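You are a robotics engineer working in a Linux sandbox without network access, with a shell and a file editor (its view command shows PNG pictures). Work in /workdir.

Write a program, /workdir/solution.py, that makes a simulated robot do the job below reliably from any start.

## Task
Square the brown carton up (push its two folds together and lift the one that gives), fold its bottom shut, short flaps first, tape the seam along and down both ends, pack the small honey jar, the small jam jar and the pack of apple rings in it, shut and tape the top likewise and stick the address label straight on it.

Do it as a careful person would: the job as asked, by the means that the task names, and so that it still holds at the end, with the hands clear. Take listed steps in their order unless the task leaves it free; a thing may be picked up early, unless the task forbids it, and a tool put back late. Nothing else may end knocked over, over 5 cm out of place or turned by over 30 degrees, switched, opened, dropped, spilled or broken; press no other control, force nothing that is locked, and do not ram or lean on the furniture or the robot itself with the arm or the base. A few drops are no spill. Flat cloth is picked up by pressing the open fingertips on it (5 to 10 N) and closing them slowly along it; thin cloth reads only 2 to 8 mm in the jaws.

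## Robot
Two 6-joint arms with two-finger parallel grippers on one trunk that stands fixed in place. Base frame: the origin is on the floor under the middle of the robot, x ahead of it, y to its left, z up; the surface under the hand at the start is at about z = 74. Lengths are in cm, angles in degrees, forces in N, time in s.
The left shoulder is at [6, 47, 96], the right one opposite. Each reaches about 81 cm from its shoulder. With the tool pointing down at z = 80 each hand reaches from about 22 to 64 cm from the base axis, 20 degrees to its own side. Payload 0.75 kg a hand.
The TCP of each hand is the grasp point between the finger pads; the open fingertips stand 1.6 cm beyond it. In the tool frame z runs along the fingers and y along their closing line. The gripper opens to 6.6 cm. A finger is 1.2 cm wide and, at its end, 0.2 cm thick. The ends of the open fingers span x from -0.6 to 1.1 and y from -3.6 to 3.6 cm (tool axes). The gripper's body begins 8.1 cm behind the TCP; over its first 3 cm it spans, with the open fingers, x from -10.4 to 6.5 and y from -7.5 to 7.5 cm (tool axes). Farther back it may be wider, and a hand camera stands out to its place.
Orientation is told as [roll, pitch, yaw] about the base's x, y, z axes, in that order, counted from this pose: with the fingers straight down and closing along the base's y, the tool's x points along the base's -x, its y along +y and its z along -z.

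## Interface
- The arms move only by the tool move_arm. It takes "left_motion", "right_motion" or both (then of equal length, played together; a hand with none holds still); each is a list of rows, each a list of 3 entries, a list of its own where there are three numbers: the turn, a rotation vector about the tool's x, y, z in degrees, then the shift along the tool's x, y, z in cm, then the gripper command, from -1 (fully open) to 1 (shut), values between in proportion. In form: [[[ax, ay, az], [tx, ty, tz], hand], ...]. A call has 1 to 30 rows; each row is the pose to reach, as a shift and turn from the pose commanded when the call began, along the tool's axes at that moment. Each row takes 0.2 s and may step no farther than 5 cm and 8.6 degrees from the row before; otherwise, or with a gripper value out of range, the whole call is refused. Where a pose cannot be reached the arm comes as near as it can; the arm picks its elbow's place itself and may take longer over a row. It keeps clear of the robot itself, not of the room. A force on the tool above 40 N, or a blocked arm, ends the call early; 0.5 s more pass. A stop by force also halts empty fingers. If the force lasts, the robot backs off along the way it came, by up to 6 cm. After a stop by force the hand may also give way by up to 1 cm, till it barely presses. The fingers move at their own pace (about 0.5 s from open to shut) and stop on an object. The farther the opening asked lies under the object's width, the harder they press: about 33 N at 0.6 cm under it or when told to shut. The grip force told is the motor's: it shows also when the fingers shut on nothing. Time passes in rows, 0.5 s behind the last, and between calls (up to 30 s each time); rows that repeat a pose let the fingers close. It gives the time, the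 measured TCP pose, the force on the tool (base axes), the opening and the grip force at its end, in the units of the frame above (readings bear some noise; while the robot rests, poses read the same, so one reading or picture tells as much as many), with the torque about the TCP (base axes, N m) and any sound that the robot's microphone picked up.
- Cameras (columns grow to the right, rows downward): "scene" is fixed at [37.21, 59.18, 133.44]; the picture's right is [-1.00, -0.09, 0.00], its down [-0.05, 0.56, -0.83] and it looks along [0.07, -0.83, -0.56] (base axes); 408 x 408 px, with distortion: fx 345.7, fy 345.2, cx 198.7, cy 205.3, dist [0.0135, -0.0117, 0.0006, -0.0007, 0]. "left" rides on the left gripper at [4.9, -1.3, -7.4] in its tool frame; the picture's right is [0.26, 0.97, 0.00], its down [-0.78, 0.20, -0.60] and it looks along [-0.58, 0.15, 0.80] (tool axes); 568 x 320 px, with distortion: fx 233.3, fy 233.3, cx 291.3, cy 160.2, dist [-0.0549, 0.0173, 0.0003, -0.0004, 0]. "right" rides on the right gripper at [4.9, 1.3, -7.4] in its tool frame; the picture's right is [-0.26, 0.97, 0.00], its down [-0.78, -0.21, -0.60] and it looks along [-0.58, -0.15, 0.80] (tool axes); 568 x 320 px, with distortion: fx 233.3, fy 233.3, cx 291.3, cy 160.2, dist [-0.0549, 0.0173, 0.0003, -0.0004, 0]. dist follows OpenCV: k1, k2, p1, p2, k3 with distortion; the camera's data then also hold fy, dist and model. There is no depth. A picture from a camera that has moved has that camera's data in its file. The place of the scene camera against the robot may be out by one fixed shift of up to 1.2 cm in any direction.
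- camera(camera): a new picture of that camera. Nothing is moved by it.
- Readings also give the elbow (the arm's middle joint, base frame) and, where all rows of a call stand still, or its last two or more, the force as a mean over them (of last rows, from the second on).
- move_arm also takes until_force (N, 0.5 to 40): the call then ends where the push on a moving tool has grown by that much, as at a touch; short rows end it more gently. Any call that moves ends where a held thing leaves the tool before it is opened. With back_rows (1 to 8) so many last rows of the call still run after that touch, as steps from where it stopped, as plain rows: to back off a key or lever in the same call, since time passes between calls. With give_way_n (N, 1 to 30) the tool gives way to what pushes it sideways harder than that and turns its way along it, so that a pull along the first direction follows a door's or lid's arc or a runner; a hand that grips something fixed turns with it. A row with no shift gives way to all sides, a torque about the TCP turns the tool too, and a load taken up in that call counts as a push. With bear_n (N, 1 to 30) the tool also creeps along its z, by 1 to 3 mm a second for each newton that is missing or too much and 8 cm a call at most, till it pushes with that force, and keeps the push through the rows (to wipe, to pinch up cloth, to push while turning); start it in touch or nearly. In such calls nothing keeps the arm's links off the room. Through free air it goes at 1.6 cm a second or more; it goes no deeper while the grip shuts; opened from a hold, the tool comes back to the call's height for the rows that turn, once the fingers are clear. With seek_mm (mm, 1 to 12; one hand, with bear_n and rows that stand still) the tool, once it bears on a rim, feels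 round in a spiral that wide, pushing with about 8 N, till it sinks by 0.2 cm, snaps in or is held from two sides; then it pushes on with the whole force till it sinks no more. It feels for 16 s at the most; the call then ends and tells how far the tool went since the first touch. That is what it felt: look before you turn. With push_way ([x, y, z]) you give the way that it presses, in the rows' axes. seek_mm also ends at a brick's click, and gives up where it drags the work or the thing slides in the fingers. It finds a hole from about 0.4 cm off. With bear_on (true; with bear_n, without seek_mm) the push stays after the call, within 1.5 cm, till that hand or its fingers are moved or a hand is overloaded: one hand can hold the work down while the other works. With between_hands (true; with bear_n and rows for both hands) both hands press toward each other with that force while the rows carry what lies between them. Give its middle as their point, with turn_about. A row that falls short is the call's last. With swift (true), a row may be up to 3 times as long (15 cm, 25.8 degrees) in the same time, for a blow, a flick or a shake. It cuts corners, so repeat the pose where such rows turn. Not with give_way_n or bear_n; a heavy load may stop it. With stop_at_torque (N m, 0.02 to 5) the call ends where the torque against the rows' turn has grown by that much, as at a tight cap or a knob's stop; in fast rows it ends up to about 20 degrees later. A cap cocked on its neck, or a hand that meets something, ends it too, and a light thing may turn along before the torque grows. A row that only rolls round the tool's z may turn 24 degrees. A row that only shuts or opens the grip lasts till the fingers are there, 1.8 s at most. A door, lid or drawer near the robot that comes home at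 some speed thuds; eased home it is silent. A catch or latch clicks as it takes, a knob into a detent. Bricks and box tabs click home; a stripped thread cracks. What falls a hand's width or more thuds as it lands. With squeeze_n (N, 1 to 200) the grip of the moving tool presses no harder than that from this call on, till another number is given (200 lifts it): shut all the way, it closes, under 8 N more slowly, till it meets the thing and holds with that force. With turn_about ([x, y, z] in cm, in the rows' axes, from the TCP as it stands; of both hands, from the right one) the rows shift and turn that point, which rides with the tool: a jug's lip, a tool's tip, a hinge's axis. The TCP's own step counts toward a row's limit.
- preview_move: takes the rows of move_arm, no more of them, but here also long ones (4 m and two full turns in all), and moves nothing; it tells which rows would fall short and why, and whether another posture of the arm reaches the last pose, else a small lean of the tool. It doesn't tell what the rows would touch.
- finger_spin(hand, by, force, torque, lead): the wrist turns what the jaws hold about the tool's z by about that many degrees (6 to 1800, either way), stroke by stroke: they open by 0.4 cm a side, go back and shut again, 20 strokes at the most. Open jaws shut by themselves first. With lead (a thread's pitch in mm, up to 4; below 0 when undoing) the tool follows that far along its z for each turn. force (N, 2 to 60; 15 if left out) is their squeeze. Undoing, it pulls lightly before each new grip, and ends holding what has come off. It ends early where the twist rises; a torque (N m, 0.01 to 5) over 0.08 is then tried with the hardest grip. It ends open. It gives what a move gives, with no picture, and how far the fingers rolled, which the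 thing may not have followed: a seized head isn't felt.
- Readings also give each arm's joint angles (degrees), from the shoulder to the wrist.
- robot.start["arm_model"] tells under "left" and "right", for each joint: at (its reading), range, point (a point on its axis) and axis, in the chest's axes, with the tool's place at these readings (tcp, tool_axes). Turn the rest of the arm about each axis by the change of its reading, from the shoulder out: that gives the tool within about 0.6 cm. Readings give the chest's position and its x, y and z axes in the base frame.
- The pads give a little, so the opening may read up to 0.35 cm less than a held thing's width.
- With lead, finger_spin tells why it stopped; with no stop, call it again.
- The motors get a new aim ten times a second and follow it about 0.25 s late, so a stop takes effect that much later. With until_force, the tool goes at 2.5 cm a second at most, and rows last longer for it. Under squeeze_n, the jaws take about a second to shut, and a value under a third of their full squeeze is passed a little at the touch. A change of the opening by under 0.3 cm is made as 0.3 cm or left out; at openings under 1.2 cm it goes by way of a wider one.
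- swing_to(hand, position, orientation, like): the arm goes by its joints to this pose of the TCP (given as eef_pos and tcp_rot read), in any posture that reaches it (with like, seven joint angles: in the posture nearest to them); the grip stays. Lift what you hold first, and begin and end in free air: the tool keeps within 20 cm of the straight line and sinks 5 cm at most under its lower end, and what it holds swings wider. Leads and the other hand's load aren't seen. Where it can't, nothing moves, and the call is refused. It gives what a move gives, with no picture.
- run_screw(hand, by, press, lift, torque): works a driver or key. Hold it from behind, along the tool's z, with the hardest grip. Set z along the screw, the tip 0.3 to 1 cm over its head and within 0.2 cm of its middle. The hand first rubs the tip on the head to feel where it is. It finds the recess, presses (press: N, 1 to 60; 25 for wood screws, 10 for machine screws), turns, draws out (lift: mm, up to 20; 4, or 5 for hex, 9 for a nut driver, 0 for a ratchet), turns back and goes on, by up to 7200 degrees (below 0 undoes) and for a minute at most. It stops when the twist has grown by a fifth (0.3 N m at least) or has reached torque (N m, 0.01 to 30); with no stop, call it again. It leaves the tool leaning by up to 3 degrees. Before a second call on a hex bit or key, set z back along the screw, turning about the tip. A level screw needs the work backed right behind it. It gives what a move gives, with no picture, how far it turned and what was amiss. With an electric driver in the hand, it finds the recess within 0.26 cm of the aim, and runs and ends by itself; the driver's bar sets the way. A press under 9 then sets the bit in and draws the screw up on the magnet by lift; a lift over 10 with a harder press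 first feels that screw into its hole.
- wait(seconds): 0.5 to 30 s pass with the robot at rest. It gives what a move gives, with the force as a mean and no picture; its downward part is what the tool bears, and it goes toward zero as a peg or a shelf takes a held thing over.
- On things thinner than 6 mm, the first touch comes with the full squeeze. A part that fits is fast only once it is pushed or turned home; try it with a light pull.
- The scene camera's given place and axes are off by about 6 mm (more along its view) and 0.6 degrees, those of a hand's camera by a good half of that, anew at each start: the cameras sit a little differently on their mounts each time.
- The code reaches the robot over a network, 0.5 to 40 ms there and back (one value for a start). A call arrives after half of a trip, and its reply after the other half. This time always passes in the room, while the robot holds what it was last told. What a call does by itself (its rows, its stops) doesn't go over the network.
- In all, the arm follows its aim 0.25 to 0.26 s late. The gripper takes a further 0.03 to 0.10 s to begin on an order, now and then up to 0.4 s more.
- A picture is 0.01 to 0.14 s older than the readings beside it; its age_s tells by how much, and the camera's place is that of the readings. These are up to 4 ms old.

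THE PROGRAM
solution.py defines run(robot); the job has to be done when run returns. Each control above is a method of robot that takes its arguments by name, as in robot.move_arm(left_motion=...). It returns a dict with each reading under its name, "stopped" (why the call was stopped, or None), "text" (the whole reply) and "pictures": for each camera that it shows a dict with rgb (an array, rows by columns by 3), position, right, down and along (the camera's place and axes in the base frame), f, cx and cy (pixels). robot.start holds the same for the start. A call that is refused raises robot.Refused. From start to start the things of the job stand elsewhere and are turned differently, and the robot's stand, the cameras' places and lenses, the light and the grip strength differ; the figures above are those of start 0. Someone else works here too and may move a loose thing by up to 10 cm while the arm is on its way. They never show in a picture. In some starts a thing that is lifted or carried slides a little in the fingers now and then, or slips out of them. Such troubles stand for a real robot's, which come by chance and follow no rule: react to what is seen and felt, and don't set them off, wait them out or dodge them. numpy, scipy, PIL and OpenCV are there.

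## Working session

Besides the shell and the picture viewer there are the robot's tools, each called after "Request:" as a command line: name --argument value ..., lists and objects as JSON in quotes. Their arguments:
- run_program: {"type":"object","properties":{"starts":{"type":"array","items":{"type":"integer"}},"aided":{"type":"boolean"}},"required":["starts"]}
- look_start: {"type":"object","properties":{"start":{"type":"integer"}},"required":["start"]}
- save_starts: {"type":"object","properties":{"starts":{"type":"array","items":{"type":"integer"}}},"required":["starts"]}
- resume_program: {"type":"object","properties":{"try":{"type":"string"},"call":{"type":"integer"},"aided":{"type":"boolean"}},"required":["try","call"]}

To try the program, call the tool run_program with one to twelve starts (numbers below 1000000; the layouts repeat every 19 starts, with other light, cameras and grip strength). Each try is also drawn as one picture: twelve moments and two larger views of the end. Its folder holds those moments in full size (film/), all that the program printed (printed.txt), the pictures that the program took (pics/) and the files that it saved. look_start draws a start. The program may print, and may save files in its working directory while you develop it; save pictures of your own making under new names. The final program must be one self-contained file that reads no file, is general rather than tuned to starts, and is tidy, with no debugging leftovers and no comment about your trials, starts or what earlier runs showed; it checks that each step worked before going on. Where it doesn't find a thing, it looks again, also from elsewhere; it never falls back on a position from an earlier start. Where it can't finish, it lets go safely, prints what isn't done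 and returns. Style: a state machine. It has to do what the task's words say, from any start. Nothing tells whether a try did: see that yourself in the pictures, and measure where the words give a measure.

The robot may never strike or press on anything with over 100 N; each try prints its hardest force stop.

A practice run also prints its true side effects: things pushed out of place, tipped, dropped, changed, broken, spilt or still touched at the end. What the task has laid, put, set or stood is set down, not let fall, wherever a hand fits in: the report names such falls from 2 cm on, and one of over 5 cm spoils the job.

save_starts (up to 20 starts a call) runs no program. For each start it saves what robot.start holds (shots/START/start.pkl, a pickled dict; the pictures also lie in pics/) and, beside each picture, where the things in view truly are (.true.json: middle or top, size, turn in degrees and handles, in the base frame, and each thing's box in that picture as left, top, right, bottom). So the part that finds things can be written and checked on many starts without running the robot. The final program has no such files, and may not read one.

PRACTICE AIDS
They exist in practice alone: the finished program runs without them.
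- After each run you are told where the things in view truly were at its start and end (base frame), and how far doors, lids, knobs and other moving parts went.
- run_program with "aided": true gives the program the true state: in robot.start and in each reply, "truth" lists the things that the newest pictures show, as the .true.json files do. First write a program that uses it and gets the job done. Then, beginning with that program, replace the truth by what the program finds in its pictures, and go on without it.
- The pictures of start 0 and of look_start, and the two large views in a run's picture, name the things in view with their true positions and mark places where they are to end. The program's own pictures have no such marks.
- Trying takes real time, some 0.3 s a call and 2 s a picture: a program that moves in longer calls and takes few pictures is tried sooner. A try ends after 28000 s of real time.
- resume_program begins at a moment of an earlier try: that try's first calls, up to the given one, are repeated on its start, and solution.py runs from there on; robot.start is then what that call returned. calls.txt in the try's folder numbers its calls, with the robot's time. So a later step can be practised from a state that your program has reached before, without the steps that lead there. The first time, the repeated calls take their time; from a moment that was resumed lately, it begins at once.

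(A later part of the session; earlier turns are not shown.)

```bash
cd /workdir && cat dev/src/f_bench.py
```

```text
# ---------------------------------------------------------------- getting about and finding things

TABLE_TOP = (pose((40, 0, TABLE - 10)), vec(60, 100, 10), 0)
FURNITURE = [(pose((-10, 0, 60)), vec(25, 70, 23.5), 1.6),  # the robot's base
             (pose((6, -47, 86)), vec(0, 0, 6), 8.5),  # the foot of its right arm
             (pose((70, -12, TABLE), ry(22)) @ pose((10, 0, 15)), vec(10, 36, 20), 0)]  # the placard behind the work
WORK_ZONE = vec(40, -16, 82)

Hold = collections.namedtuple("Hold", "what pose least")  # what a hand holds, where it took it, and its least width


def supported(support, least=25, share=0.55):
    """Whether enough of an outline was found where the model puts it."""
    found, open_view = np.sum(support, axis=0)
    return found >= least and found >= share * open_view


def zone_round(place, span):
    return [(middle - span, middle + span) for middle in place[:2]]


def table_edge(pictures, inward, offsets, along):
    """At which of some offsets in a direction the pale table begins, judged at some places along its edge."""
    spots = along[:, None, None] * abs(np.cross(inward, Z)) + offsets[:, None] * inward + TABLE * Z
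    steps, counts = 0, 10
    for picture in pictures:
        (inner, deeper, outer), seen = picture.project(np.array([spots + way * inward for way in (0.6, 3, -0.6)]))
        shown = seen.all(0) & (picture.share("dark", inner) < 0.5)
        step = np.log((picture.sample(picture.rgb, inner) + 5) / (picture.sample(picture.rgb, outer) + 5))[..., 2]
        steps += (shown * np.clip(4 * step, -1, 1) * picture.share("pale", inner) * picture.share("pale", deeper)).sum(0)
        counts += shown.sum(0)
    if np.max(steps / counts) < 0.35:
        raise Trouble("the table's edge is not found")
    return offsets[np.argmax(steps / counts)]


def merit(result):
    """The samples of its outline that a fit has found, less those that it has missed."""
    found, open_view = np.sum(result[2], axis=0)
    return 2 * found - open_view


class Bench:
    """The robot together with what it knows of the things on the table."""

    def __init__(self, robot):
        self.rig = Rig(robot)
        self.arms = self.rig.arms
        self.eyes = Eyes(self.rig)
        self.perches = {}
        self.near_edge, self.right_edge = 20, -66  # of the table; until they are seen, those that leave the arms least room
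        self.places = {}  # of the things, by name
        self.carton = None  # the carton's place as the last step should have left it,
        self.before = None  # and as it was last seen
        self.pictures = []  # in which it was last seen
        self.doubted = None  # its place when a glance last failed to confirm it
        self.lost = set()  # things that are no longer at their places
        self.astray = set()  # goods that have slipped from a hand or are not found standing
        self.contents = []  # the solids of what is packed, in the carton's frame
        self.holds = {}  # by hand

    @property
    def lying(self):
        return len(self.carton) == 4

    @property
    def frame(self):
        """Of the lying carton the middle as it lay flat, of the standing one the middle of its rim."""
        return planar(*self.carton[:3 if self.lying else 4])

    # ------------------------------------------------------------ room to move

    def counter(self):
        """The counter that abuts the table on the right, with what stands on it, and the low stand in front of it."""
        corner = pose((self.near_edge, self.right_edge, 0))
        return [(corner @ pose((60, -30, 90)), vec(30, 30, 45), 1.5), (corner @ pose((14, -30, 60)), vec(16, 30, 30), 0)]

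    def solids(self, without=()):
        return FURNITURE + self.counter() + [solid for thing in THINGS if thing.name in self.places and thing not in without
                                             for solid in thing.solids(self.places[thing.name])]

    def carton_solids(self):
        return [] if self.carton is None else [carton_solid(carton_model(self.carton))]

    def room(self, hand, poses, solids, gap=OPEN):
        """The least room that a hand has at some poses; six degrees of reach count as a centimetre."""
        slack = min(self.arms[hand].slack(M) for M in poses) / 6
        return slack if slack < -1 else min(slack, clearance(np.vstack([apply(M, hand_points(gap)) for M in poses]), solids))

    def travel(self, hand, way):
        other = self.arms[HANDS[hand == "left"]]
        M, joints, _ = other.chain(other.q)
        fore = pose((joints[2] + joints[3]) / 2, aim(joints[3] - joints[2], Z + X))
        body = [(M @ pose((-3, 0, -14)), vec(10, 7.5, 6.5), 1), (M @ pose((0, 0, -3)), vec(2, 4, 4.6), 1), (fore, vec(0, 0, 15), 5)]
        self.rig.travel(hand, way, [TABLE_TOP] + self.solids() + self.carton_solids() + body)

    def open_air(self, hand, M, floor=93):
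        """Whether a pose is easy to take and well above everything on the table."""
        arm = self.arms[hand]
        q, points = arm.solve(M), apply(M, hand_points())
        return (arm.margin(q) > 8 and q[4] > 20 and np.all(points > (16, -66, floor)) and points[:, 0].max() < 60
                and clearance(points, self.counter()) > 3)

    def choose_perches(self, scene):
        """For each idle hand a pose from which it sees the work without hiding it from the scene camera."""
        zone = cv2.convexHull(scene.project(grid([26, 56], [-38, 0], [TABLE, 91]))[0].astype(np.float32))
        for hand, ys in (("left", (36, 44, 52)), ("right", (-28, -34))):
            arm, options = self.arms[hand], []
            for offset in grid([-20, -10, 0, 10], ys, [22, 30, 38, 46]):
                for roll in heading(offset) + vec(40, 90, 140):
                    M = self.eyes.viewpoint(hand, WORK_ZONE, offset, roll)
                    if self.open_air(hand, M, 98):
                        q = arm.solve(M)
                        pixels = scene.project(np.vstack([arm.body(q), np.linspace(arm.shoulder, arm.chain(q)[1][2], 12)]))[0]
                        inside = vec(*(cv2.pointPolygonTest(zone, (float(u), float(v)), True) for u, v in pixels))
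                        options.append((np.maximum(inside + 12, 0).mean() + np.linalg.norm(offset) / 20 + abs(q[[3, 5]]).sum() / 300, M))
            self.perches[hand] = min(options, key=lambda option: option[0])[1]

    def perched(self, hand):
        return np.all(vec(*distance(self.arms[hand].tool, self.perches[hand])) < (5, 12))

    def park(self, *hands):
        for hand in hands:
            if not self.perched(hand):
                self.travel(hand, [self.perches[hand]])
            if self.arms[hand].jaws != OPEN:
                self.rig.go(hand, jaws=OPEN, hold=1, squeeze_n=200)

    def withdraw(self, hand):
        """Draw an empty hand back and up from whatever it touches."""
        M = self.arms[hand].tool
        if apply(M, hand_points())[:, 2].min() < 96:
            self.rig.go(hand, [M, shifted(backed(M, 2), Z), shifted(backed(M, 5), 8 * Z)], 0, step=1.5)

    # ------------------------------------------------------------ holding

    def miss(self, hand):
        """Where a hand's fingertips are, from where they were sent."""
        arm = self.arms[hand]
        return apply(arm.tool, Z * TIP) - apply(arm.goal, Z * TIP)

    def grip(self, hand, what, squeeze, least, most):
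        """Shut a hand on something of a known width."""
        self.holds[hand] = Hold(what, self.arms[hand].goal, least)
        self.rig.go(hand, jaws=0, hold=6, squeeze_n=squeeze)
        if self.arms[hand].gap > most:
            self.release(hand, OPEN)
            raise Trouble(f"the {hand} hand has not met the {what} as it should")
        self.check_grip(hand)

    def holding(self, hand):
        return hand in self.holds and self.arms[hand].gap >= self.holds[hand].least

    def check_grip(self, hand):
        if not self.holding(hand):
            raise Trouble(f"the {hand} hand, open by {self.arms[hand].gap} cm, does not hold the {self.holds[hand].what}")

    def release(self, hand, jaws):
        del self.holds[hand]
        self.rig.go(hand, jaws=min(jaws, OPEN), hold=3, squeeze_n=200)

    # ------------------------------------------------------------ looking

    def look(self):
        """Pictures from the scene camera and from each hand that rests on its perch."""
        return [self.eyes.take(eye) for eye in ["scene"] + [hand for hand in HANDS if self.perched(hand)]]

    def views(self, hand, target, count, reach=(34, 44), side=Z, scatter=0, slant=45):
        """Pictures of a target's side from postures that differ as much as they can."""
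        arm, chance, options = self.arms[hand], self.eyes.chance, []
        floor = 93 if self.carton is None or self.lying and self.carton[3] < 20 else 102
        for _ in range(900):
            offset = rz(chance.uniform(0, 360)) @ ry(chance.uniform(0, slant)) @ Z * chance.uniform(*reach)
            M = self.eyes.viewpoint(hand, target + scatter * chance.uniform((-1, -1, 0), (1, 1, 0)), offset, chance.uniform(0, 360))
            if unit(offset) @ side > 0.4 and self.open_air(hand, M, floor):
                options.append((M, arm.solve(M) * (2, 1, 1, 1, 1.5, 0.4)))
        chosen = options[:1]
        while 0 < len(chosen) < count:
            chosen.append(max(options, key=lambda option: min(np.linalg.norm(option[1] - q) for _, q in chosen)))
        pictures = []
        for M, _ in sorted(chosen, key=lambda option: option[1][5]):
            self.travel(hand, [M])
            pictures.append(self.eyes.take(hand))
        return pictures

    def find_flat(self, pictures):
        """The place of the flat carton, or None."""
        place, _, support = max((fit(CARTON, lying_carton, place, (3, 3, 8), pictures, reaches=(22, 14, 9, 6, 4, 3))
                                 for place in search(CARTON, lying_carton, ((30, 66), (-40, 10)), range(-150, -29, 10), pictures)), key=merit)
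        return place if supported(support, 50) else None

    def fit_carton(self, guess):
        if len(guess) == 4:
            return fit(CARTON, lying_carton, guess, (2, 2, 5, 10), self.pictures)
        guess = np.r_[guess[:3], RIM_ON_BOTTOM if on_bottom(guess) else RIM_ON_FLAPS, guess[4:]]
        return fit(CARTON, standing_carton, guess, (2, 2, 5, 0.15, 3, 10, 10, 10, 10), self.pictures)

    def match_carton(self):
        """The best fit of the carton: it is as the last step should have left it, or as before, or somewhere around."""
        guesses = [self.carton] + ([] if np.array_equal(self.carton, self.before) else [self.before])
        best = max(map(self.fit_carton, guesses), key=merit)
        if supported(best[2], share=0.7):
            return best
        if self.lying:
            guesses += [np.r_[self.carton[:3], corner] for corner in (2, 25, 50, 90) if abs(corner - self.carton[3]) > 12]
        starts = [np.r_[start, guess[3:]] for guess in guesses
                  for start in search(CARTON, lambda place: carton_model(np.r_[place, guess[3:]]), zone_round(guess, 15),
                                      guess[2] + np.arange(-90, 90, 15), self.pictures, 2)]
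        return max(best, *map(self.fit_carton, starts), key=merit)

    def find_carton(self):
        """Renew the carton's place. If it does not show, and the hands are idle, they look for it from other sides."""
        self.pictures = self.look()
        place, _, support = self.match_carton()
        if not supported(support) and all(map(self.perched, HANDS)):
            self.pictures = []
            for hand in HANDS:
                self.pictures += self.views(hand, vec(*self.carton[:2], 82), 2)
                self.park(hand)
            place, _, support = self.match_carton()
        if not supported(support):
            raise Trouble("the carton is not found")
        if len(place) > 4 and not -160 < place[2] < 20:
            place = np.r_[place[:2], wrap(place[2] + 70, 180) - 70, place[3:5], np.roll(place[5:], 2)]
        self.carton, self.before = place, place.copy()

    def confirm_carton(self, leeway=1.2):
        """See by a glance that the carton is as it should be. A doubt that a good look has laid to rest is not raised again."""
        self.pictures = self.look()
        place, _, support = self.fit_carton(self.carton)
        off = np.any(abs(place - self.carton)[:4] > vec(1, 1, 4, 6) * leeway) or not supported(support, 0, 0.45)
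        known = self.doubted is not None and len(self.doubted) == len(place) and np.all(abs(self.doubted - self.carton)[:4] < (0.7, 0.7, 2, 5))
        if off and support[:, 1].sum() > 40 and not known:
            self.doubted = self.carton.copy()
            raise Trouble("the carton is not as it should be")

    def approach(self, hand, way):
        """Bring a hand to the start of a way at the carton, which may have been moved meanwhile."""
        self.travel(hand, way)
        self.confirm_carton()

    def gone(self, thing):
        """Whether the latest pictures show that a thing is no longer at its place."""
        before = self.places[thing.name]
        pictures = self.unhidden(self.pictures, before)
        if not pictures:
            return False
        place, _, support = fit(thing.parts, thing.model, before, (1, 1, 5, 0.1), pictures, reaches=(6, 4, 3))
        shares = [found / open_view for found, open_view in support if open_view >= 12]
        return bool(shares) and (max(shares) < 0.55 or np.linalg.norm(place[:2] - before[:2]) > 1.5)

    def unhidden(self, pictures, place):
        """Those pictures in which the carton does not stand in the way to a place."""
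        target = vec(*place[:2], TABLE + 5)
        solids = carton_panels(carton_model(self.carton)) if self.in_carton(place) else self.carton_solids()
        return [picture for picture in pictures if not solids or clearance(np.linspace(target, picture.pose[:3, 3], 40), solids) > 1.5]

    def in_carton(self, place):
        return self.carton is not None and on_bottom(self.carton) and np.all(abs(apply(inverse(self.frame), (*place[:2], 0))[:2]) < (10, 7))

    def refine(self, thing, place, pictures, spread=(1.5, 1.5, 10, 0.4), reaches=(9, 6, 4, 3, 3)):
        """The thing's place near the given one, how well the pictures show it there, and their support."""
        pictures = self.unhidden(pictures, place) or pictures
        place, _, support = fit(thing.parts, thing.model, place, spread, pictures, reaches=reaches)
        alike = np.mean([likeness(picture, thing.parts, thing.model(place), np.zeros((1, 3))) for picture in pictures])
        return place, max(alike, 0) * support[:, 0].sum(), support

    def best_match(self, thing, zone, pictures):
        """The place in a zone at which the pictures best show a thing, and how well they do. No two goods share a place."""
        others = [self.places[name] for name in set(PACKING) & set(self.places) - self.lost - {thing.name}]
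        taken = [place[:2] for place in others + [apply(self.frame, M[:3, 3]) for M, _, _ in self.contents] if thing.name in PACKING]

        def best(starts):
            options = (self.refine(thing, np.r_[start, thing.foot], pictures) for start in starts)
            return max(((place, quality * all(np.linalg.norm(place[:2] - spot) > 4 for spot in taken)) for place, quality, _ in options),
                       key=lambda option: option[1])

        place = best(thing.likely_places(zone, pictures, len(taken)))[0]
        return best(place[:3] + rz(place[2]) @ shift for shift in (0 * X, 2.5 * X, -2.5 * X, 2.5 * Y, -2.5 * Y, 180 * Z))

    def find_things(self, things, hand):
        """Look for things where they were last or where such things stand, then all over the table."""
        missing = list(things)
        for attempt in range(3):
            known = [self.places[thing.name][:2] for thing in missing if thing.name in self.places]
            target = np.mean(known or np.transpose(missing[0].zone), axis=0)
            pictures = [self.eyes.take("scene")] + self.views(hand, vec(*target, 78), 4, (32 + 4 * attempt, 40 + 4 * attempt))
            for thing in list(missing):
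                zone = zone_round(self.places[thing.name], 15) if thing.name in self.places else thing.zone
                place, quality = self.best_match(thing, WHOLE_TABLE if attempt == 2 else zone, pictures)
                if quality > thing.quality:
                    self.places[thing.name] = place
                    self.lost.discard(thing.name)
                    missing.remove(thing)
            self.park(hand)
            if not missing:
                return
        self.astray |= {thing.name for thing in missing} & set(PACKING) & set(self.places)
        raise Trouble("not found: " + ", ".join(thing.name for thing in missing))

    def best_kind(self, kinds, zone, pictures):
        """Of the ways in which a thing may lie, the one that the pictures best show in a zone; its place, and whether to believe it."""
        kind, place, quality = max(((kind, *self.best_match(kind, zone, pictures)) for kind in kinds), key=lambda option: option[2])
        return kind, place, quality > kind.quality

    def find_fallen(self, kinds, hand):
        """Look all around where a thing fell, then closely at the likeliest spot. Returns which of its kinds lies there."""
        place = self.places[kinds[0].name]
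        for span, count in ((32, 7), (5, 4)):
            pictures = [self.eyes.take("scene")] + self.views(hand, vec(*place[:2], 78), count, scatter=span / 2)
            zone = [np.clip(ends, *limits) for ends, limits in zip(zone_round(place, span), WHOLE_TABLE)]
            kind, place, found = self.best_kind(kinds, zone, pictures)
        if not found:
            raise Trouble(f"the fallen {kind.name} is not found")
        self.places[kind.name] = place
        return kind

    def close_look(self, thing, hand):
        """Renew a thing's place from the hand that hovers over it. Returns by how much that moves it."""
        before = self.places[thing.name]
        pictures = [self.eyes.take("scene"), self.eyes.take(hand)]
        place, _, support = self.refine(thing, before, pictures, (1, 1, 5, 0.1), (14, 9, 6, 4, 3))
        if not supported(support[-1:], 7, 0.6 if thing is JAM else 0.35):  # any pale edge passes for a white lid
            self.find_things([thing], hand)
            raise Trouble(f"the {thing.name} had to be looked for anew")
        self.places[thing.name] = place
        return planar(*place) @ inverse(planar(*before))

    def tape_seen(self):
        """For spots along the tape's track, from the near wall over the top to the far wall: whether they differ from the card beside them."""
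        track = np.r_[-13.3, -11.6, np.linspace(-9, 9, 10), 11.6, 13.3]
        u = np.clip(track, -10.35, 10.35)
        spots = np.stack(np.broadcast_arrays(u[:, None], vec(-4.2, -1, 1, 4.2), (CARD + abs(u) - abs(track))[:, None]), -1)
        normals = np.where((abs(track) > 10.35)[:, None], np.sign(u)[:, None] * X, Z)
        contrast = np.zeros(len(track))
        for picture in self.pictures:
            pixels, seen = picture.project(apply(self.frame, spots))
            rays = apply(inverse(self.frame), picture.pose[:3, 3]) - spots[:, 0]
            facing = (rays * normals).sum(1) > 0.12 * np.linalg.norm(rays, axis=1)
            light = np.log(picture.sample(picture.rgb, pixels) + 5)
            light -= light.mean(2, keepdims=True)
            differences = np.linalg.norm(light[:, [1, 2]] - light[:, [0, 3]], axis=2).min(1)
            contrast = np.maximum(contrast, differences * (facing & seen.all(1) & (picture.share("dark", pixels).max(1) < 0.5)))
        return contrast
```

```bash
cd /workdir && cat dev/src/e_poses.py
```

```text
# ---------------------------------------------------------------- hand poses, in the carton's frame

HALF_OPEN = 4.0


def leaning(lean, toward, camera):
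    """Fingers down, then leaned to point toward a direction, with the hand's camera on a given side."""
    return aim(-Z * cos(lean) + toward * sin(lean), camera)


def flank(point, R, back, side=1):
    """The tool pose in which the fingers' narrow edge touches a point some way back from their tips."""
    return pose(point - R @ vec(side * (0.6 + 0.34 * back), 0, TIP - back), R)


def fold_stop(corner, lean=20, slide=0.0):
    """The left hand as a stop for the fold that stays on the table. It leans away from the rising wall."""
    lean = np.interp(corner, [45, 85, 95], [lean, 42, 47])
    return flank(vec(slide - 16.8, 0, 0.15 + 1.2 * sin(lean) + 0.4 * ramp(corner, 45, 55)), leaning(lean, X, -X), 0, -1)


def fold_lift(corner, slide=0.0):
    """The right hand on the fold that rises. Near upright it presses from above, so that the tube does not slide away."""
    fold = vec(slide + 2.8 + 14 * cos(corner) + CARD * sin(corner), 0, 0.2 + 14.45 * sin(corner))
    R = leaning(np.interp(corner, [8, 30, 85, 95, 112, 130], [26, 20, -22, -35, -35, -25]), -X, X)
    return flank(fold, R, np.interp(corner, [5, 30, 85, 95], [0, 1.6, 1.6, 2.1]), -1)


def flap_pinch(turn):
    """The way in which the right hand takes the uppermost bottom flap of the lying tube."""
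    return [tip(vec(0, -6.7, 14.5) - back * rz(turn) @ Y, rz(turn) @ rx(-dip) @ aim(Y, X)) for dip, back in ((25, 7.5), (12, 3.5), (0, 0))]


def flap_edge(hinge, out, angle):
    """The outer corner of a flap's free edge; out is the direction in which its wall faces."""
    return hinge + FLAP * (Z * cos(angle) - out * sin(angle)) + CARD * (out * cos(angle) + Z * sin(angle))


def short_hook(end, angle):
    """The shut right hand hooked over the short flap at an end (1 or -1)."""
    out, lean = X * end, np.interp(angle, [62, 104], [50, 0])
    slope = max(lean + 17, angle)
    point = flap_edge(out * 10 - Z * 0.38, out, angle) + 2.2 * (out * sin(slope) - Z * cos(slope)) + 0.2 * (out * cos(angle) + Z * sin(angle))
    return tip(point, leaning(lean, out, -Y))


def shorts_hold(height, u=-5.0):
    """The open right hand with a fingertip on each short flap."""
    R = leaning(18, -X, -Y)
    return tip(vec(u, -2.8, height) - 3.4 * R[:, 1] * np.sign(R[2, 1]), R)


def long_ramp(side, angle):
    """A shut hand lying across the long flap of a side (1 or -1) like a ramp that wedges it inward."""
    ahead = unit(vec(side, -side, 0))
    R = leaning(90 - np.interp(angle, [42, 58, 80], [0, 16, 32]), ahead, -Z - ahead)
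    return flank(flap_edge(vec(-7.7, 7, 0) if side > 0 else vec(3.5, -7, 0), Y * side, angle), R, 2.2)


def longs_hold(angle):
    """The left hand with a fingertip on each long flap, and its opening."""
    M = tip(vec(-6, 0, 5.1 * cos(angle) + CARD * sin(angle)), aim(X - 1.3 * Z, -Z))
    return M, min(2 * (7 - 5.1 * sin(angle) + CARD * cos(angle)) - 0.4, OPEN)


def side_hold(height, w=5.5):
    """The shut left hand on the top, beside the tape gun's track."""
    return tip(vec(-2, w, height), aim(unit(X - Y) - Z, -Z))


def corner_grip(end, pitch, away=0.0):
    """An open hand astride an upright edge, in the frame of the point that the carton is turned about."""
    inward = end * unit(Y - X)
    return tip(end * vec(8.02, -5.02, 0) - inward * (away + 0.8 * max(sin(pitch), 0)), aim(inward * cos(pitch) - Z * sin(pitch), Z))


NOSE = vec(14.2, -5.1, 0)  # the gun's roller, in the frame of the gun's middle
GUN_GRIP = tip(vec(-4.4, -1.72, -0.9), aim(-Z, X))
GUN_POINTS = np.vstack([apply(pose((0, 0, -2.9)), part.points[::3]) for part in GUN.parts])
HANGING = vec(55, 0, 0, 0, 0)


def gun_in_hand(seat):
    """The gun's pose in the tool frame, from the angle by which it has swung down between the fingertips,
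    how far it has slid along and across its handle, and its two small turns."""
    hang, along, across, roll, turn = seat
    return about(vec(0, 0, 1.2), -Y, hang) @ inverse(GUN_GRIP) @ twist(vec(along, 0, across, roll, 0, turn))


def handle_grip(G, along, lean):
    """A hand on the handle of the gun that lies at G. Its camera is on that side of the handle which has to end up behind."""
    ahead = unit(G[:3, 0] * (1, 1, 0))
    return tip(apply(G, (along, -1.72, 2.9)) - 0.5 * Z, leaning(lean, ahead, -ahead * G[2, 2]))


def gun_at(u, z, tilt):
    """The gun with its roller over the seam; with no tilt it hangs straight down."""
    R = np.column_stack([-Z, X, -Y]) @ rz(tilt)
    return pose(vec(u, 0, z) - R @ NOSE, R)


def grasp(top, yaw, lean, depth):
    """A hand that takes a thing from above, with its fingertips some way below the thing's top."""
    return pose(top, rz(yaw)) @ tip(-depth * Z, ry(lean) @ DOWN)


def jar_grip(lean, camera, roll):
    """In a jar's own frame, a hand that takes it from the side which is up when it lies; its camera is on one side (1 or -1) of the fingers."""
    return pose(4 * Z, rz(roll) @ leaning(lean, X, camera * X + camera * Z))


# For each of the goods: its height, its width in the jaws, the squeeze that it takes, and where it goes in the
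# carton: u, w and yaw, the lean of the hand that holds it, and the tilt that keeps that hand off the flaps.
Good = collections.namedtuple("Good", "height width squeeze u w yaw lean tilt")
PACKING = {HONEY.name: Good(6.8, 4.7, 15, -4.6, 3.8, 0, -4, 11),
           JAM.name: Good(6.8, 4.7, 15, -3.7, -1.9, 8, 12, 10.5),
           PACK.name: Good(7.0, 4.5, 8, 3.9, 1.1, -7, 0, -8)}


def packed_foot(good):
    """A thing's pose as it touches the carton's floor."""
    return pose((good.u, good.w, 2.4 * abs(sin(good.tilt)) - 9.05), rz(good.yaw + 90) @ rx(good.tilt))


def packed_grasp(good):
    """The right hand as it stands a thing on the carton's floor."""
    return packed_foot(good) @ grasp(good.height * Z, 0, good.lean, 2.2)


# The stages of a stroke with the tape gun: the roller's u and z, the gun's tilt, and the push along u and z.
TO_WALL = [(15, 3, -40, 0, 0), (13, -2.1, -62, 0, 0)]
ON_WALL = [(11.5, -2.1, -62, 0, 0), (11.5, -2.1, -62, -6, 0)]
UP_WALL = [(11.5, -1.5, -68, -5, 4), (11.5, 0.5, -68, -5, 4)]
ONTO_TOP = [(10.3, 2.2, -45, -5, 1), (9.3, 1.7, -25, -4, -4), (7, 1.5, -10, -3, -7), (2, 1.5, -10, -3, -9)]
ALONG_TOP = [(-4, 1.5, 0, -2, -8), (-9.3, 1.5, 25, -1, -7)]
OVER_EDGE = [(-10.8, 1.4, 45, 0, -6), (-11.4, 0.4, 60, 5, -5)]
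DOWN_WALL = [(-11.5, -0.4, 69, 8, -3), (-11.5, -2, 69, 8, -2), (-11.5, -4.3, 64, 8, -1)]
CUT = [(-10.35 - max(1.15, 2.3 * cos(tilt) - 1.3 * sin(tilt)), -4.6, tilt, 4, -2) for tilt in (55, 45, 35, 25)]
AWAY = [(-15, -5, 20, 0, 0), (-16, 8, 0, 0, 0)]

LABEL_SPOT = pose((0, 3.3, CARD))  # in the label's own frame, x runs from its free end to its far end
LABEL_PINCH = tip(vec(-3.3, 0, 0), aim(X * cos(20) - Z * sin(20), Y))  # one finger over and one under the free end


def label_press(x, height=0.0):
    """The right hand with its fingertips side by side on the label."""
    return tip(vec(x, 0, height + 0.1), leaning(10, -X, X))
```

```bash
cd /workdir && sed -n 1,520p dev/src/g_job.py
```

```text
# ---------------------------------------------------------------- the job

FLAT = grid(np.linspace(-17, 17, 18), np.linspace(-12, 12, 13), [0.5])
GUN_ASIDE = -50  # the y at which the tape gun is out of the flat carton's way
STEPS = ("the carton is not squared up", "its bottom is not taped shut", "the goods are not all packed", "its top is not taped shut",
         "the label is not stuck on", "the tape gun is not back in its place")
MOST_VISITS = collections.defaultdict(lambda: 10, assess=110, recover=16, align=24, choose_good=30, hand_over=12, put_in=12, take_stock=16,
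                                      fold_short=14, fetch_gun=12, survey=4)


class Job(Bench):
    """The state machine. Each state is a method that returns the name of the next one."""

    def __init__(self, robot):
        super().__init__(robot)
        self.visits = collections.Counter()
        self.spot = None  # where the standing carton is worked on
        self.gun_home = None
        self.barred = []  # places at which the gun could not be laid down
        self.gun_held = gun_in_hand(HANGING)
        self.gun_fallen = False
        self.gun_kind = GUN  # how it lies then
        self.strips = 0  # laid on the side that is up
        self.fresh_tape = False  # whether the last of them is still to be checked
        self.taped = 0  # sides
        self.labelled = False
        self.good = None  # the one that is being packed
        self.packed = []
        self.disturbed = False  # whether one of these has fallen in
        self.doubts = collections.Counter()  # how often each thing has seemed to be gone

    def run(self):
        state = "survey"
        while state != "done":
            state = self.step(state)

    def step(self, state):
        self.visits[state] += 1
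        if self.visits[state] > MOST_VISITS[state]:
            print(f"{state}: tried too often")
            return "give_up"
        try:
            return getattr(self, state)()
        except Exception as trouble:
            print(f"{state}: {trouble}")
            return "recover"

    def assess(self):
        """Look at the carton and choose the step that it needs next."""
        if self.carton is None:
            return "survey"
        if self.labelled:
            return "fetch_gun" if self.gun_fallen else "done"
        if self.gun_home is None or self.lost - self.astray:
            return "take_stock"
        self.find_carton()
        if self.astray:
            return "find_good"
        if self.fresh_tape:
            return "check_tape"
        if self.gun_fallen and self.taped < 2:
            return "fetch_gun"
        needed = [FEEDER, *GOODS] + [GUN] * (self.taped < 2)
        self.lost = {thing.name for thing in needed if thing.name in self.places and self.doubts[thing.name] < 3 and self.gone(thing)}
        if self.lost:
            self.doubts.update(self.lost)
            return "take_stock"
        if self.lying:
            return "stand_up" if self.carton[3] > 82 else "align"
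        upright = on_bottom(self.carton)
        if self.taped > upright:
            return "take_label" if upright else "turn_over"
        packing = upright and len(self.packed) < len(GOODS)
        leeway = vec(1.5, 1.5, 5) * (1 if packing or self.wrist_room(self.frame) < 3 else 1.7)
        if self.carton[NEAR_LONG] < 25 and np.any(abs(self.carton[:3] - self.spot) > leeway):
            return "turn_round"
        if packing:
            return "choose_good"
        if self.carton[SHORTS].min() < 35:
            return "fold_short"
        if self.carton[FAR_LONG] < 25:
            return "fold_far_long"
        return "fold_near_long" if self.carton[NEAR_LONG] < 25 else "press_shut"

    def recover(self):
        """After a setback: put back what is still held, and draw both hands away."""
        for hand, hold in list(self.holds.items()):
            if not self.holding(hand):
                if hold.what in self.places:
                    self.places[hold.what] = np.r_[self.arms[hand].tool[:2, 3], self.places[hold.what][2:]]
                self.gun_fallen |= hold.what == GUN.name
                self.astray |= {hold.what} & set(PACKING)
                self.barred = []
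                del self.holds[hand]
            elif hold.what == GUN.name:
                return "return_gun"
            else:
                self.put_back(hand)
        for hand in HANDS:
            self.withdraw(hand)
        if self.perches:
            self.park(*HANDS)
        return "assess"

    def put_back(self, hand):
        """Set what a hand holds down where the hand took it."""
        M, here = self.holds[hand].pose, self.arms[hand].tool
        if distance(here, M)[0] > 3:
            height = max(here[2, 3], M[2, 3] + 8, 102 if self.holds[hand].what in PACKING else 0)
            self.rig.go(hand, shifted(here, Z * (height - here[2, 3])), 0)
            self.rig.glide(hand, shifted(M, Z * (height - M[2, 3])))
            self.rig.go(hand, shifted(M, 2 * Z))
        self.rig.go(hand, M, 0, step=0.5)
        self.release(hand, self.arms[hand].gap + 3)

    def give_up(self):
        """Let go of everything as gently as can be, and tell what is not done."""
        for hand in HANDS * 3:
            with contextlib.suppress(Trouble):
                if self.holding(hand) and self.holds[hand].what == GUN.name:
                    self.lay_gun_down()
                elif self.holding(hand):
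                    self.put_back(hand)
        for hand in HANDS:
            with contextlib.suppress(Trouble):
                if hand in self.holds:
                    self.release(hand, OPEN)
                self.withdraw(hand)
        done = (self.carton is not None and not self.lying, self.taped > 0, len(self.packed) == len(GOODS), self.taped > 1,
                self.labelled, not self.gun_fallen)
        print("Not finished:", "; ".join(step for step, is_done in zip(STEPS, done) if not is_done))
        return "done"

    # ------------------------------------------------------------ taking stock

    def survey(self):
        """Learn from views of the flat carton what the arms and cameras are off by."""
        self.choose_perches(self.eyes.take("scene"))
        self.park(*HANDS)
        pictures = self.look()
        if self.visits["survey"] > 1:
            pictures = self.views("right", WORK_ZONE, 3, scatter=10)
        place = next((place for place in (self.find_flat([picture]) for picture in pictures) if place is not None), None)
        if place is None:
            raise Trouble("the carton is not found")
        for hand in HANDS:
            pictures += self.views(hand, vec(*place[:2], TABLE), 8)
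            self.park(hand)
        pictures.append(self.eyes.take("scene"))
        place, support = self.eyes.calibrate(CARTON, lying_carton, place, pictures)
        if not supported(support) or not supported(support[-1:]):
            raise Trouble("the views of the carton do not agree")
        self.near_edge = table_edge(pictures, X, np.arange(18, 38, 0.25), np.arange(-50, 26, 2))
        self.right_edge = table_edge(pictures, Y, np.arange(-95, -58, 0.25), self.near_edge + np.arange(3, 22, 0.5))
        self.carton = self.before = np.r_[place, 2]
        return "take_stock"

    def take_stock(self):
        """Find the things that have not been seen yet or are no longer at their places."""
        at_home = self.gun_home is None or np.array_equal(self.gun_home, self.places[GUN.name])
        for hand, things in (("right", [GUN]), ("left", [FEEDER, BOARD, PACK, HONEY, JAM])):
            wanted = [thing for thing in things if thing.name in self.lost - self.astray or thing.name not in [*self.places, *self.packed]]
            if wanted:
                self.find_things(wanted, hand)
        if at_home:
            self.gun_home = self.places[GUN.name]
        return "assess"

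    # ------------------------------------------------------------ squaring the carton up

    def squaring_choices(self, C):
        """For the carton lying at C: the room for the right hand, then the best lean of the left one and the best slide."""
        solids = self.solids()
        yield self.room("right", [C @ fold_lift(2), backed(C @ fold_lift(2, 1), 4)], solids, HALF_OPEN), 0
        room, lean = max((min(self.room("left", [C @ fold_stop(2, lean, slide) for slide in (0, -0.7)], solids, HALF_OPEN), 2)
                          - abs(lean - 20) / 40, lean) for lean in (15, 20, 25))
        yield room, lean
        overbent = apply(C, carton_points(lying_carton((0, 0, 0, 135))))
        yield max((min(self.room("left", [C @ fold_stop(corner, lean, slide * ramp(corner, 45, 85)) for corner in (55, 70, 85, 95)], solids, HALF_OPEN),
                       self.room("right", [C @ fold_lift(corner, slide * ramp(corner, 45, 85)) for corner in (15, 30, 70, 135)], solids, HALF_OPEN),
                       clearance(overbent + slide * C[:3, 0], solids), self.best_pinch(C @ pose((slide - 7, 0, 0)))[0], 2) - slide / 40,
                   slide) for slide in (0, 4, 8, 12))

    def best_pinch(self, T):
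        """The room and the way for taking the tube that lies at T by a flap."""
        ways = [[T @ M for M in flap_pinch(turn)] for turn in (0, 15, 30)]
        return max(((min(self.room("right", way, self.solids(), 5.3), 2), way) for way in ways), key=lambda option: option[0])

    def align(self):
        """Slide the flat carton to where both hands have room at its folds."""
        if self.carton[3] > 12 or self.visits["align"] > 5 + 3 * self.visits["square"]:
            return "square"
        C, here, solids = self.frame, self.carton[:3], self.solids()
        columns = [(M, half + 30 * Z, radius) for M, half, radius in solids]
        now = min(clearance(apply(C, FLAT), columns), 0.8)

        def apart(places):
            return 2.5 + 5 * (clearance(np.vstack([apply(planar(*place), FLAT) for place in places]), columns) - now)

        def track(place):
            tracks = ([here + (place - here) * s + bulge * 4 * s * (1 - s) for s in np.linspace(0, 1, 7)] for bulge in grid([0, -3, 3], [0, -2, 2], [0]))
            return max(tracks, key=lambda places: min(apart(places), 2))

        def rooms(place):
            yield apply(planar(*place), grid([-19, 19], [-2, 2], [0]))[:, 0].min() - max(self.near_edge - 2, 26)
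            yield apart([place])
            yield from (room for room, _ in self.squaring_choices(planar(*place)))
            yield apart(track(place))

        places = [here] + [place for place in grid(np.arange(36, 55, 1.5), np.arange(-32, -4, 1.5), range(-120, -29, 6))
                           if np.any(abs(place - here) > (1, 1, 6))]
        target, room = best_of(places, lambda place: 0.02 * np.linalg.norm((place - here) * (1, 1, 0.3)) + 0.7 * (place is not here), rooms, 2)
        if room < 0.8 and self.places[GUN.name][1] > GUN_ASIDE - 5:
            return "clear_gun"
        if target is here:
            return "square"
        contact = apply(C, (2, 0, 2 * CARD))
        ahead, moves = unit((contact - self.arms["right"].shoulder) * (1, 1, 0)), [planar(*place) @ inverse(C) for place in track(target)]
        options = [tip(contact + 0.6 * sin(lean) * Z, leaning(lean, ahead, -ahead)) for lean in (0, 12, 24)]
        M = max(options, key=lambda M: min(self.room("right", [M, moves[-1] @ M], solids), 2))
        way = [D @ M for D in moves]
        self.approach("right", [backed(M, 9)] + way)
        self.rig.go("right", backed(M, 1.5))
        self.rig.go("right", M, -14 * Z, step=0.5)
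        for _ in range(3):
            pull = way[-1][:3, 3] - way[0][:3, 3]
            self.rig.go("right", way, -14 * Z + 5 * pull / max(np.linalg.norm(pull), 3), step=1, turn=3, hold=1)
            self.carton = np.r_[target, 2]
            self.find_carton()
            M = way[-1]
            way = [M, planar(*target) @ inverse(self.frame) @ M]
            if np.all(abs(self.carton[:3] - target) < (0.7, 0.7, 2.5)) or self.room("right", way[1:], solids) < 0:
                break
        self.rig.go("right", [backed(M, 1), backed(M, 9)], 0)
        self.park("right")
        return "assess"

    def clear_gun(self):
        """Slide the tape gun aside, out of the carton's way."""
        M = self.grip_gun()
        shift = min(GUN_ASIDE - self.places[GUN.name][1], -7) * Y
        self.rig.go("right", [shifted(M, 0.2 * Z), shifted(M, shift + 0.2 * Z), shifted(M, shift)], step=1, squeeze_n=200)
        self.places[GUN.name] = self.places[GUN.name] + np.r_[shift, 0]
        self.release("right", 4.6)
        self.rig.go("right", shifted(M, shift + 10 * Z))
        self.park("right")
        return "assess"

    def square(self):
        """Push the folds together and lift the right one, with the left hand as a stop."""
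        C, start = self.frame, self.carton[3] if self.carton[3] > 8 else 2
        u = C[:3, 0]
        _, lean, slide = (choice for _, choice in self.squaring_choices(C))
        ready = {"left": C @ fold_stop(start, lean, -0.9), "right": C @ fold_lift(start, 1.2)}
        self.travel("left", [backed(ready["left"], 12), ready["left"], C @ fold_stop(85, lean, slide)])
        self.approach("right", [backed(ready["right"], 12), ready["right"], C @ fold_lift(45), C @ fold_lift(138, slide)])
        self.rig.move({hand: (shifted(backed(M, 0.5), Z), 0, HALF_OPEN) for hand, M in ready.items()})
        self.rig.move({hand: (M, -2 * Z, None) for hand, M in ready.items()}, step=0.5, hold=1, insist=True)
        self.rig.move({"left": (C @ fold_stop(start, lean, 0.1), 2 * u - 2 * Z, None), "right": (C @ fold_lift(start), -5 * u - Z, None)},
                      step=0.4, hold=1, insist=True)
        self.arms["left"].settle()

        def push(corner):
            return np.interp(corner, [8, 17, 24, 32, 45, 75], [19 + 2 * min(self.visits["square"], 4), 15, 11, 8, 6, 4])

        def lift(corners, stops=None, slides=0):
            self.rig.move({"left": (stops, [push(corner) * u / 2 - 2 * Z * (stops is None) for corner in corners], None),
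                           "right": ([C @ fold_lift(*stage) for stage in np.broadcast(corners, slides)],
                                     [-push(corner) * u - 5 * Z * ramp(corner, 30, 85) for corner in corners], None)}, step=0.4, hold=1, insist=True)
            if abs(self.miss("right") @ u) > 2.5:
                raise Trouble("the carton does not open")

        lift([start])
        C = shifted(C, u * np.clip(self.miss("right") @ u, -2, 1))
        for corners in ((5, 8, 12), (17, 24, 32, 45)):
            if corners[-1] > start:
                lift([corner for corner in corners if corner > start])
        self.carton[3] = max(start, 45)
        self.confirm_carton(3)
        corners = np.linspace(max(start, 45), 85, 5)
        slides = np.linspace(0, slide, 5)
        stay = self.arms["left"].goal @ inverse(fold_stop(start, lean))
        lift(corners, [stay @ fold_stop(corner, lean, shift) for corner, shift in zip(corners, slides)], slides)
        self.carton += np.r_[slide * u[:2], 0, 85 - self.carton[3]]
        self.confirm_carton(3)
        return "overbend"

    def overbend(self):
        """Bend the tube over so far that it springs back square."""
        C = self.arms["right"].goal @ inverse(fold_lift(85))
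        M, u = self.arms["left"].goal @ inverse(fold_stop(85)) @ fold_stop(95), C[:3, 0]
        self.rig.move({"left": (M, u, None), "right": (C @ fold_lift(95), -3 * u - 8 * Z, None)}, step=0.5, turn=3, insist=True)
        self.carton[3] = 95
        self.rig.wait(4)
        self.rig.go("left", backed(M, 3), 0, step=0.5, insist=True)
        self.rig.go("left", [shifted(backed(M, 4), 12 * Z), shifted(backed(M, 8), 22 * Z)], insist=True)
        self.confirm_carton(3)
        self.rig.go("right", [C @ fold_lift(corner) for corner in (105, 112, 122, 132, 139)], -2 * u - 8 * Z, step=0.5, insist=True)
        self.rig.wait(5)
        back = [shifted(C @ fold_lift(corner), u + Z) for corner in (135, 120, 105, 90)]
        self.rig.go("right", back + [backed(C @ fold_lift(85), 12)], 0, step=1.5)
        self.carton[3] = 88
        self.park(*HANDS)
        return "assess"

    def wrist_room(self, F):
        """With the carton's rim at F, how far the taping hand stays from the counter."""
        poses = [F @ gun_at(*stage[:3]) @ inverse(self.gun_held) for stage in TO_WALL + UP_WALL]
        return clearance(np.vstack([apply(M, hand_points()) for M in poses]), self.counter())

    def work_spot(self, rim, leftmost=-8):
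        """Where the carton, with its rim at this height, is best folded and taped: x, y and yaw."""
        emptied = GOODS if rim == RIM_ON_BOTTOM else ()
        beside_gun = self.solids((GUN, *emptied))
        solids = beside_gun + GUN.solids(self.gun_home)
        guns = [gun_at(*stage[:3]) for stage in TO_WALL[1:] + UP_WALL[1:] + DOWN_WALL[-2:] + CUT[-1:] + AWAY]
        outline = carton_points(standing_carton(vec(0, 0, 0, rim, 90, 0, 0, 0, 0))) - rim * Z

        def rooms(place):
            F = planar(*place, rim)
            yield place[0] - self.near_edge - 6
            yield clearance(apply(F, outline), self.solids() + solids) - 1
            yield self.wrist_room(F) - 2.5
            yield self.room("right", [F @ G @ inverse(self.gun_held) for G in guns], beside_gun, 2.3)
            yield clearance(np.vstack([apply(F @ G, GUN_POINTS) for G in guns]), beside_gun)
            yield self.room("left", [F @ M for M in (long_ramp(1, 0), long_ramp(1, 82), longs_hold(45)[0], longs_hold(90)[0], side_hold(0.6))], solids)
            yield self.room("right", [F @ M for M in (short_hook(1, 0), short_hook(-1, 0), short_hook(-1, 104), long_ramp(-1, 0), long_ramp(-1, 82))], solids)
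            if rim == RIM_ON_FLAPS:
                yield min(self.room(hand, [F @ pose((0, 0, -6)) @ corner_grip(end, 40, away) for away in (0, 4)], solids)
                          for hand, end in zip(HANDS, (-1, 1)))

        places = grid(np.arange(36, 45), np.arange(-26, leftmost + 1), range(-66, -33, 4))
        return best_of(places, lambda place: 0.03 * np.linalg.norm((place - (39, -17, -50)) * (1, 1, 0.3)), rooms, 2)

    def stand_up(self):
        """Take the tube by a bottom flap and stand it bottom up."""
        C, corner = self.frame, self.carton[3]
        _, way = self.best_pinch(C @ pose((14 * cos(corner) - 7, 0, 14 * sin(corner) - 14)))
        M = way[-1]
        middle = C @ pose((7 * cos(corner) - 7, 0, CARD + 7 * sin(corner)))
        self.spot, _ = self.work_spot(RIM_ON_FLAPS)
        held = inverse(middle) @ M
        lifted = [shifted(M, 5 * Z), shifted(about(M[:3, 3], C[:3, 0], -20) @ M, 16 * Z)]
        down = planar(*self.spot, TABLE + 11.9) @ pose(R=rx(-90)) @ held
        self.approach("right", way + lifted + self.arms["right"].glide_way(lifted[-1], shifted(down, 9 * Z)))
        self.rig.go("right", way, jaws=5.3, step=1.5, turn=4)
        self.grip("right", "carton", 200, 0.05, 0.8)
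        self.carton = np.r_[self.spot, RIM_ON_FLAPS, 180 - corner, np.zeros(4)]
        self.rig.go("right", lifted, step=1.5, turn=4)
        self.rig.glide("right", shifted(down, 9 * Z))
        self.rig.go("right", shifted(down, 2 * Z))
        self.rig.go("right", down, step=0.5)
        self.release("right", 4.5)
        self.rig.go("right", shifted(down, 9 * Z))
        self.park("right")
        return "assess"

    # ------------------------------------------------------------ shutting one side

    def fold_short(self):
        """Hook a short flap that still stands and bend it well over."""
        F, end, angles = self.frame, 1 if self.carton[FAR_SHORT] < 35 else -1, np.linspace(0, 104, 18)
        way = [F @ short_hook(end, angle) for angle in angles]
        self.approach("right", [shifted(way[0], 6 * Z)] + way[::6])
        self.rig.go("right", shifted(way[0], Z), jaws=0, hold=1)
        self.rig.go("right", way[0], -9 * Z, step=0.5)
        self.rig.go("right", way, [-Z * np.interp(angle, [10, 55, 85], [10, 9, 3]) - 2 * end * cos(angle) * F[:3, 0] for angle in angles], step=0.5)
        self.rig.wait(3)
        self.rig.go("right", shifted(way[-1], 13 * Z), 0)
        self.carton[FAR_SHORT if end > 0 else NEAR_SHORT] = 55
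        self.park("right")
        return "assess"

    def wedge(self, hand, side):
        """Lay a hand across a long flap and wedge that inward. Returns the way back."""
        F, angles = self.frame, np.linspace(0, 82, 21)
        way = [F @ long_ramp(side, angle) for angle in angles]
        back = -way[0][:3, 2]
        self.travel(hand, [shifted(way[0], 4 * back + 6 * Z)] + way[::5])
        if hand == "right":
            self.confirm_carton()
        self.rig.go(hand, shifted(way[0], 1.2 * Z), jaws=0, hold=1)
        self.rig.go(hand, way[0], -8 * Z, step=0.5)
        self.rig.go(hand, way, [-Z * np.interp(angle, [30, 70], [11, 6]) - 2 * side * cos(angle) * F[:3, 1] for angle in angles], step=0.5)
        self.carton[SHORTS] = 84
        self.carton[FAR_LONG if side > 0 else NEAR_LONG] = 46
        return [shifted(way[i], 1.5 * Z) for i in (16, 12, 8)] + [shifted(way[8], 7 * back + 7 * Z)]

    def fold_far_long(self):
        """Hold both short flaps down with the right hand and fold the far long one over them with the left."""
        F = self.frame
        self.approach("right", [F @ shorts_hold(12), F @ shorts_hold(0)])
        self.rig.go("right", F @ shorts_hold(5))
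        self.rig.go("right", F @ shorts_hold(-0.1, -4.6), -5 * Z, step=0.5)
        back = self.wedge("left", 1)
        self.rig.go("right", [F @ shorts_hold(10, -3), F @ shorts_hold(14, 4)], 0)
        self.rig.wait(4)
        self.rig.go("left", back, 0, step=1.5)
        self.park(*HANDS)
        return "assess"

    def fold_near_long(self):
        back = self.wedge("right", -1)
        self.rig.wait(4)
        self.rig.go("right", back, 0, step=1.5)
        self.park("right")
        return "assess"

    def press_shut(self):
        """Press both long flaps flat with the left hand, which stays on them."""
        F = self.frame
        angles = (45, 55, 65, 75, 90)
        way, openings = zip(*((F @ M, opening) for M, opening in map(longs_hold, angles)))
        self.approach("left", [shifted(way[0], 8 * Z), way[-1], F @ side_hold(0.6)])
        self.rig.go("left", shifted(way[0], 1.5 * Z))
        self.rig.go("left", way[0], -8 * Z, step=0.5)
        self.rig.go("left", way, [-Z * np.interp(angle, [45, 90], [9, 19]) for angle in angles], openings, step=0.4, hold=1)
        self.carton[LONGS + SHORTS] = 90
        self.find_carton()
        if self.miss("left")[2] > 1 or self.carton[LONGS].min() < 75:
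            raise Trouble("the flaps do not lie flat")
        self.before[LONGS] = 46
        return "take_gun"

    def grip_gun(self):
        """Grip the lying gun by its handle, close to the roll."""
        arm = self.arms["right"]

        def grip_pose():
            q = arm.solve(planar(*self.places[GUN.name]) @ pose(2.9 * Z) @ GUN_GRIP, None if self.perched("right") else arm.q)
            return arm.forward(np.r_[q[:5], np.clip(q[5] - arm.offset[5], -171, 171) + arm.offset[5]])

        self.park("right")
        M = grip_pose()
        self.travel("right", [backed(M, 10), M])
        self.close_look(GUN, "right")
        M = grip_pose()
        self.rig.go("right", [backed(M, 6), M], jaws=4.6, step=1.5)
        self.grip("right", GUN.name, 15, 1.7, 2.9)
        return M

    def take_gun(self):
        """Lift the gun; it swings down between the fingertips until its handle rests against the hand."""
        M = self.grip_gun()
        ahead = M[:3, 0]
        top = shifted(M, 25 * Z + 6 * ahead)
        self.rig.go("right", [shifted(M, 13 * Z + 4 * ahead), top], 3 * Z, step=1)
        self.rig.go("right", about(top[:3, 3], np.cross(Z, ahead), -25) @ top)
        self.rig.go("right", hold=6, squeeze_n=200)
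        self.gun_held = gun_in_hand(HANGING)
        self.rig.glide("right", self.frame @ gun_at(17, 8, 0) @ inverse(self.gun_held))
        self.check_grip("right")
        return "tape"

    def see_gun(self):
        """Renew how the gun sits in the hand."""
        pictures, M = [self.eyes.take("scene"), self.eyes.take("right")], self.arms["right"].tool
        seat, _, support = fit(GUN.parts, lambda seat: [M @ gun_in_hand(seat) @ pose(-2.9 * Z)] * len(GUN.parts), HANGING,
                               (8, 1.5, 0.3, 1, 1.5), pictures, reaches=(40, 25, 16, 10, 8, 6))
        if not supported(support[-1:]):
            raise Trouble("the tape gun does not hang as it should")
        self.gun_held = gun_in_hand(seat)

    def roll(self, stages, step=0.5, shift=(0, 0), **options):
        """Take the gun through some stages of its stroke, shifted along u and z."""
        F, poses, loads = self.frame, [], []
        for u, z, tilt, along, up in stages:
            G = F @ gun_at(u + shift[0], z + shift[1], tilt)
            M, push = G @ inverse(self.gun_held), F[:3, :3] @ (along, 0, up)
            torque = np.cross(apply(G, NOSE) - M[:3, 3], push) + np.cross(apply(G, 2 * X) - M[:3, 3], 3 * Z)
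            poses.append(M)
            loads.append(np.r_[push + 3 * Z, torque / 100])
        self.rig.go("right", poses, loads, step=step, turn=4, **options)

    def roller(self):
        return apply(inverse(self.frame) @ self.arms["right"].tool @ self.gun_held, NOSE)

    def climb_far_wall(self):
        """Feel for the far wall, and roll up it until the roller gives way over its edge."""
        self.roll(ON_WALL[:1], 0.4)
        shift = (0, 0)
        for _ in range(2):
            self.roll(ON_WALL[1:], 0.4, shift, hold=3)
            wall = self.roller()[0]
            shift = (np.clip(wall - 11.4, -1, 0.5), 0)
        if self.arms["right"].gap > 2.55:
            raise Trouble("the tape gun has twisted between the fingers")
        self.roll(UP_WALL, 0.5, shift)
        for z in (1.3, 2, 2.7):
            self.roll([(11.3, z, -65, -5, 4)], 0.5, shift)
            if self.roller()[0] < wall - 0.65:
                break
        self.roll(ONTO_TOP, 0.5, shift)

    def descend_near_wall(self):
        """Roll over the near edge and down the wall. A roller that stays behind on the edge is taken over it again, lower."""
        for lower in (0, 0.7, 1.4):
            self.roll(OVER_EDGE, 0.3, (-lower / 2, -lower))
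            inward = np.clip(self.roller()[0] + 11.4, 0, 0.7)
            self.roll(DOWN_WALL[:2], 0.3, (inward, -lower))
            if self.roller()[2] < -1.4 - lower:
                break
        self.roll(DOWN_WALL[2:], 0.3, (inward, 0))

    def tape(self):
        """Run the tape up the far end, along the seam and down the near end, and cut it."""
        F = self.frame
        self.roll(TO_WALL[:1], 1.5)
        self.see_gun()
        self.roll(TO_WALL, 1.5)
        self.rig.heard.clear()
        self.climb_far_wall()
        if "rip" not in self.rig.heard:
            raise Trouble("no tape is heard to unwind")
        self.strips, self.fresh_tape = self.strips + 1, True
        self.rig.go("left", shifted(self.arms["left"].goal, 4 * Z), 0, step=1)
        self.rig.go("left", [F @ side_hold(4), F @ side_hold(1.2)], jaws=0)
        self.rig.go("left", F @ side_hold(0.6), -16 * Z, step=0.5)
        self.roll(ALONG_TOP)
        self.descend_near_wall()
```

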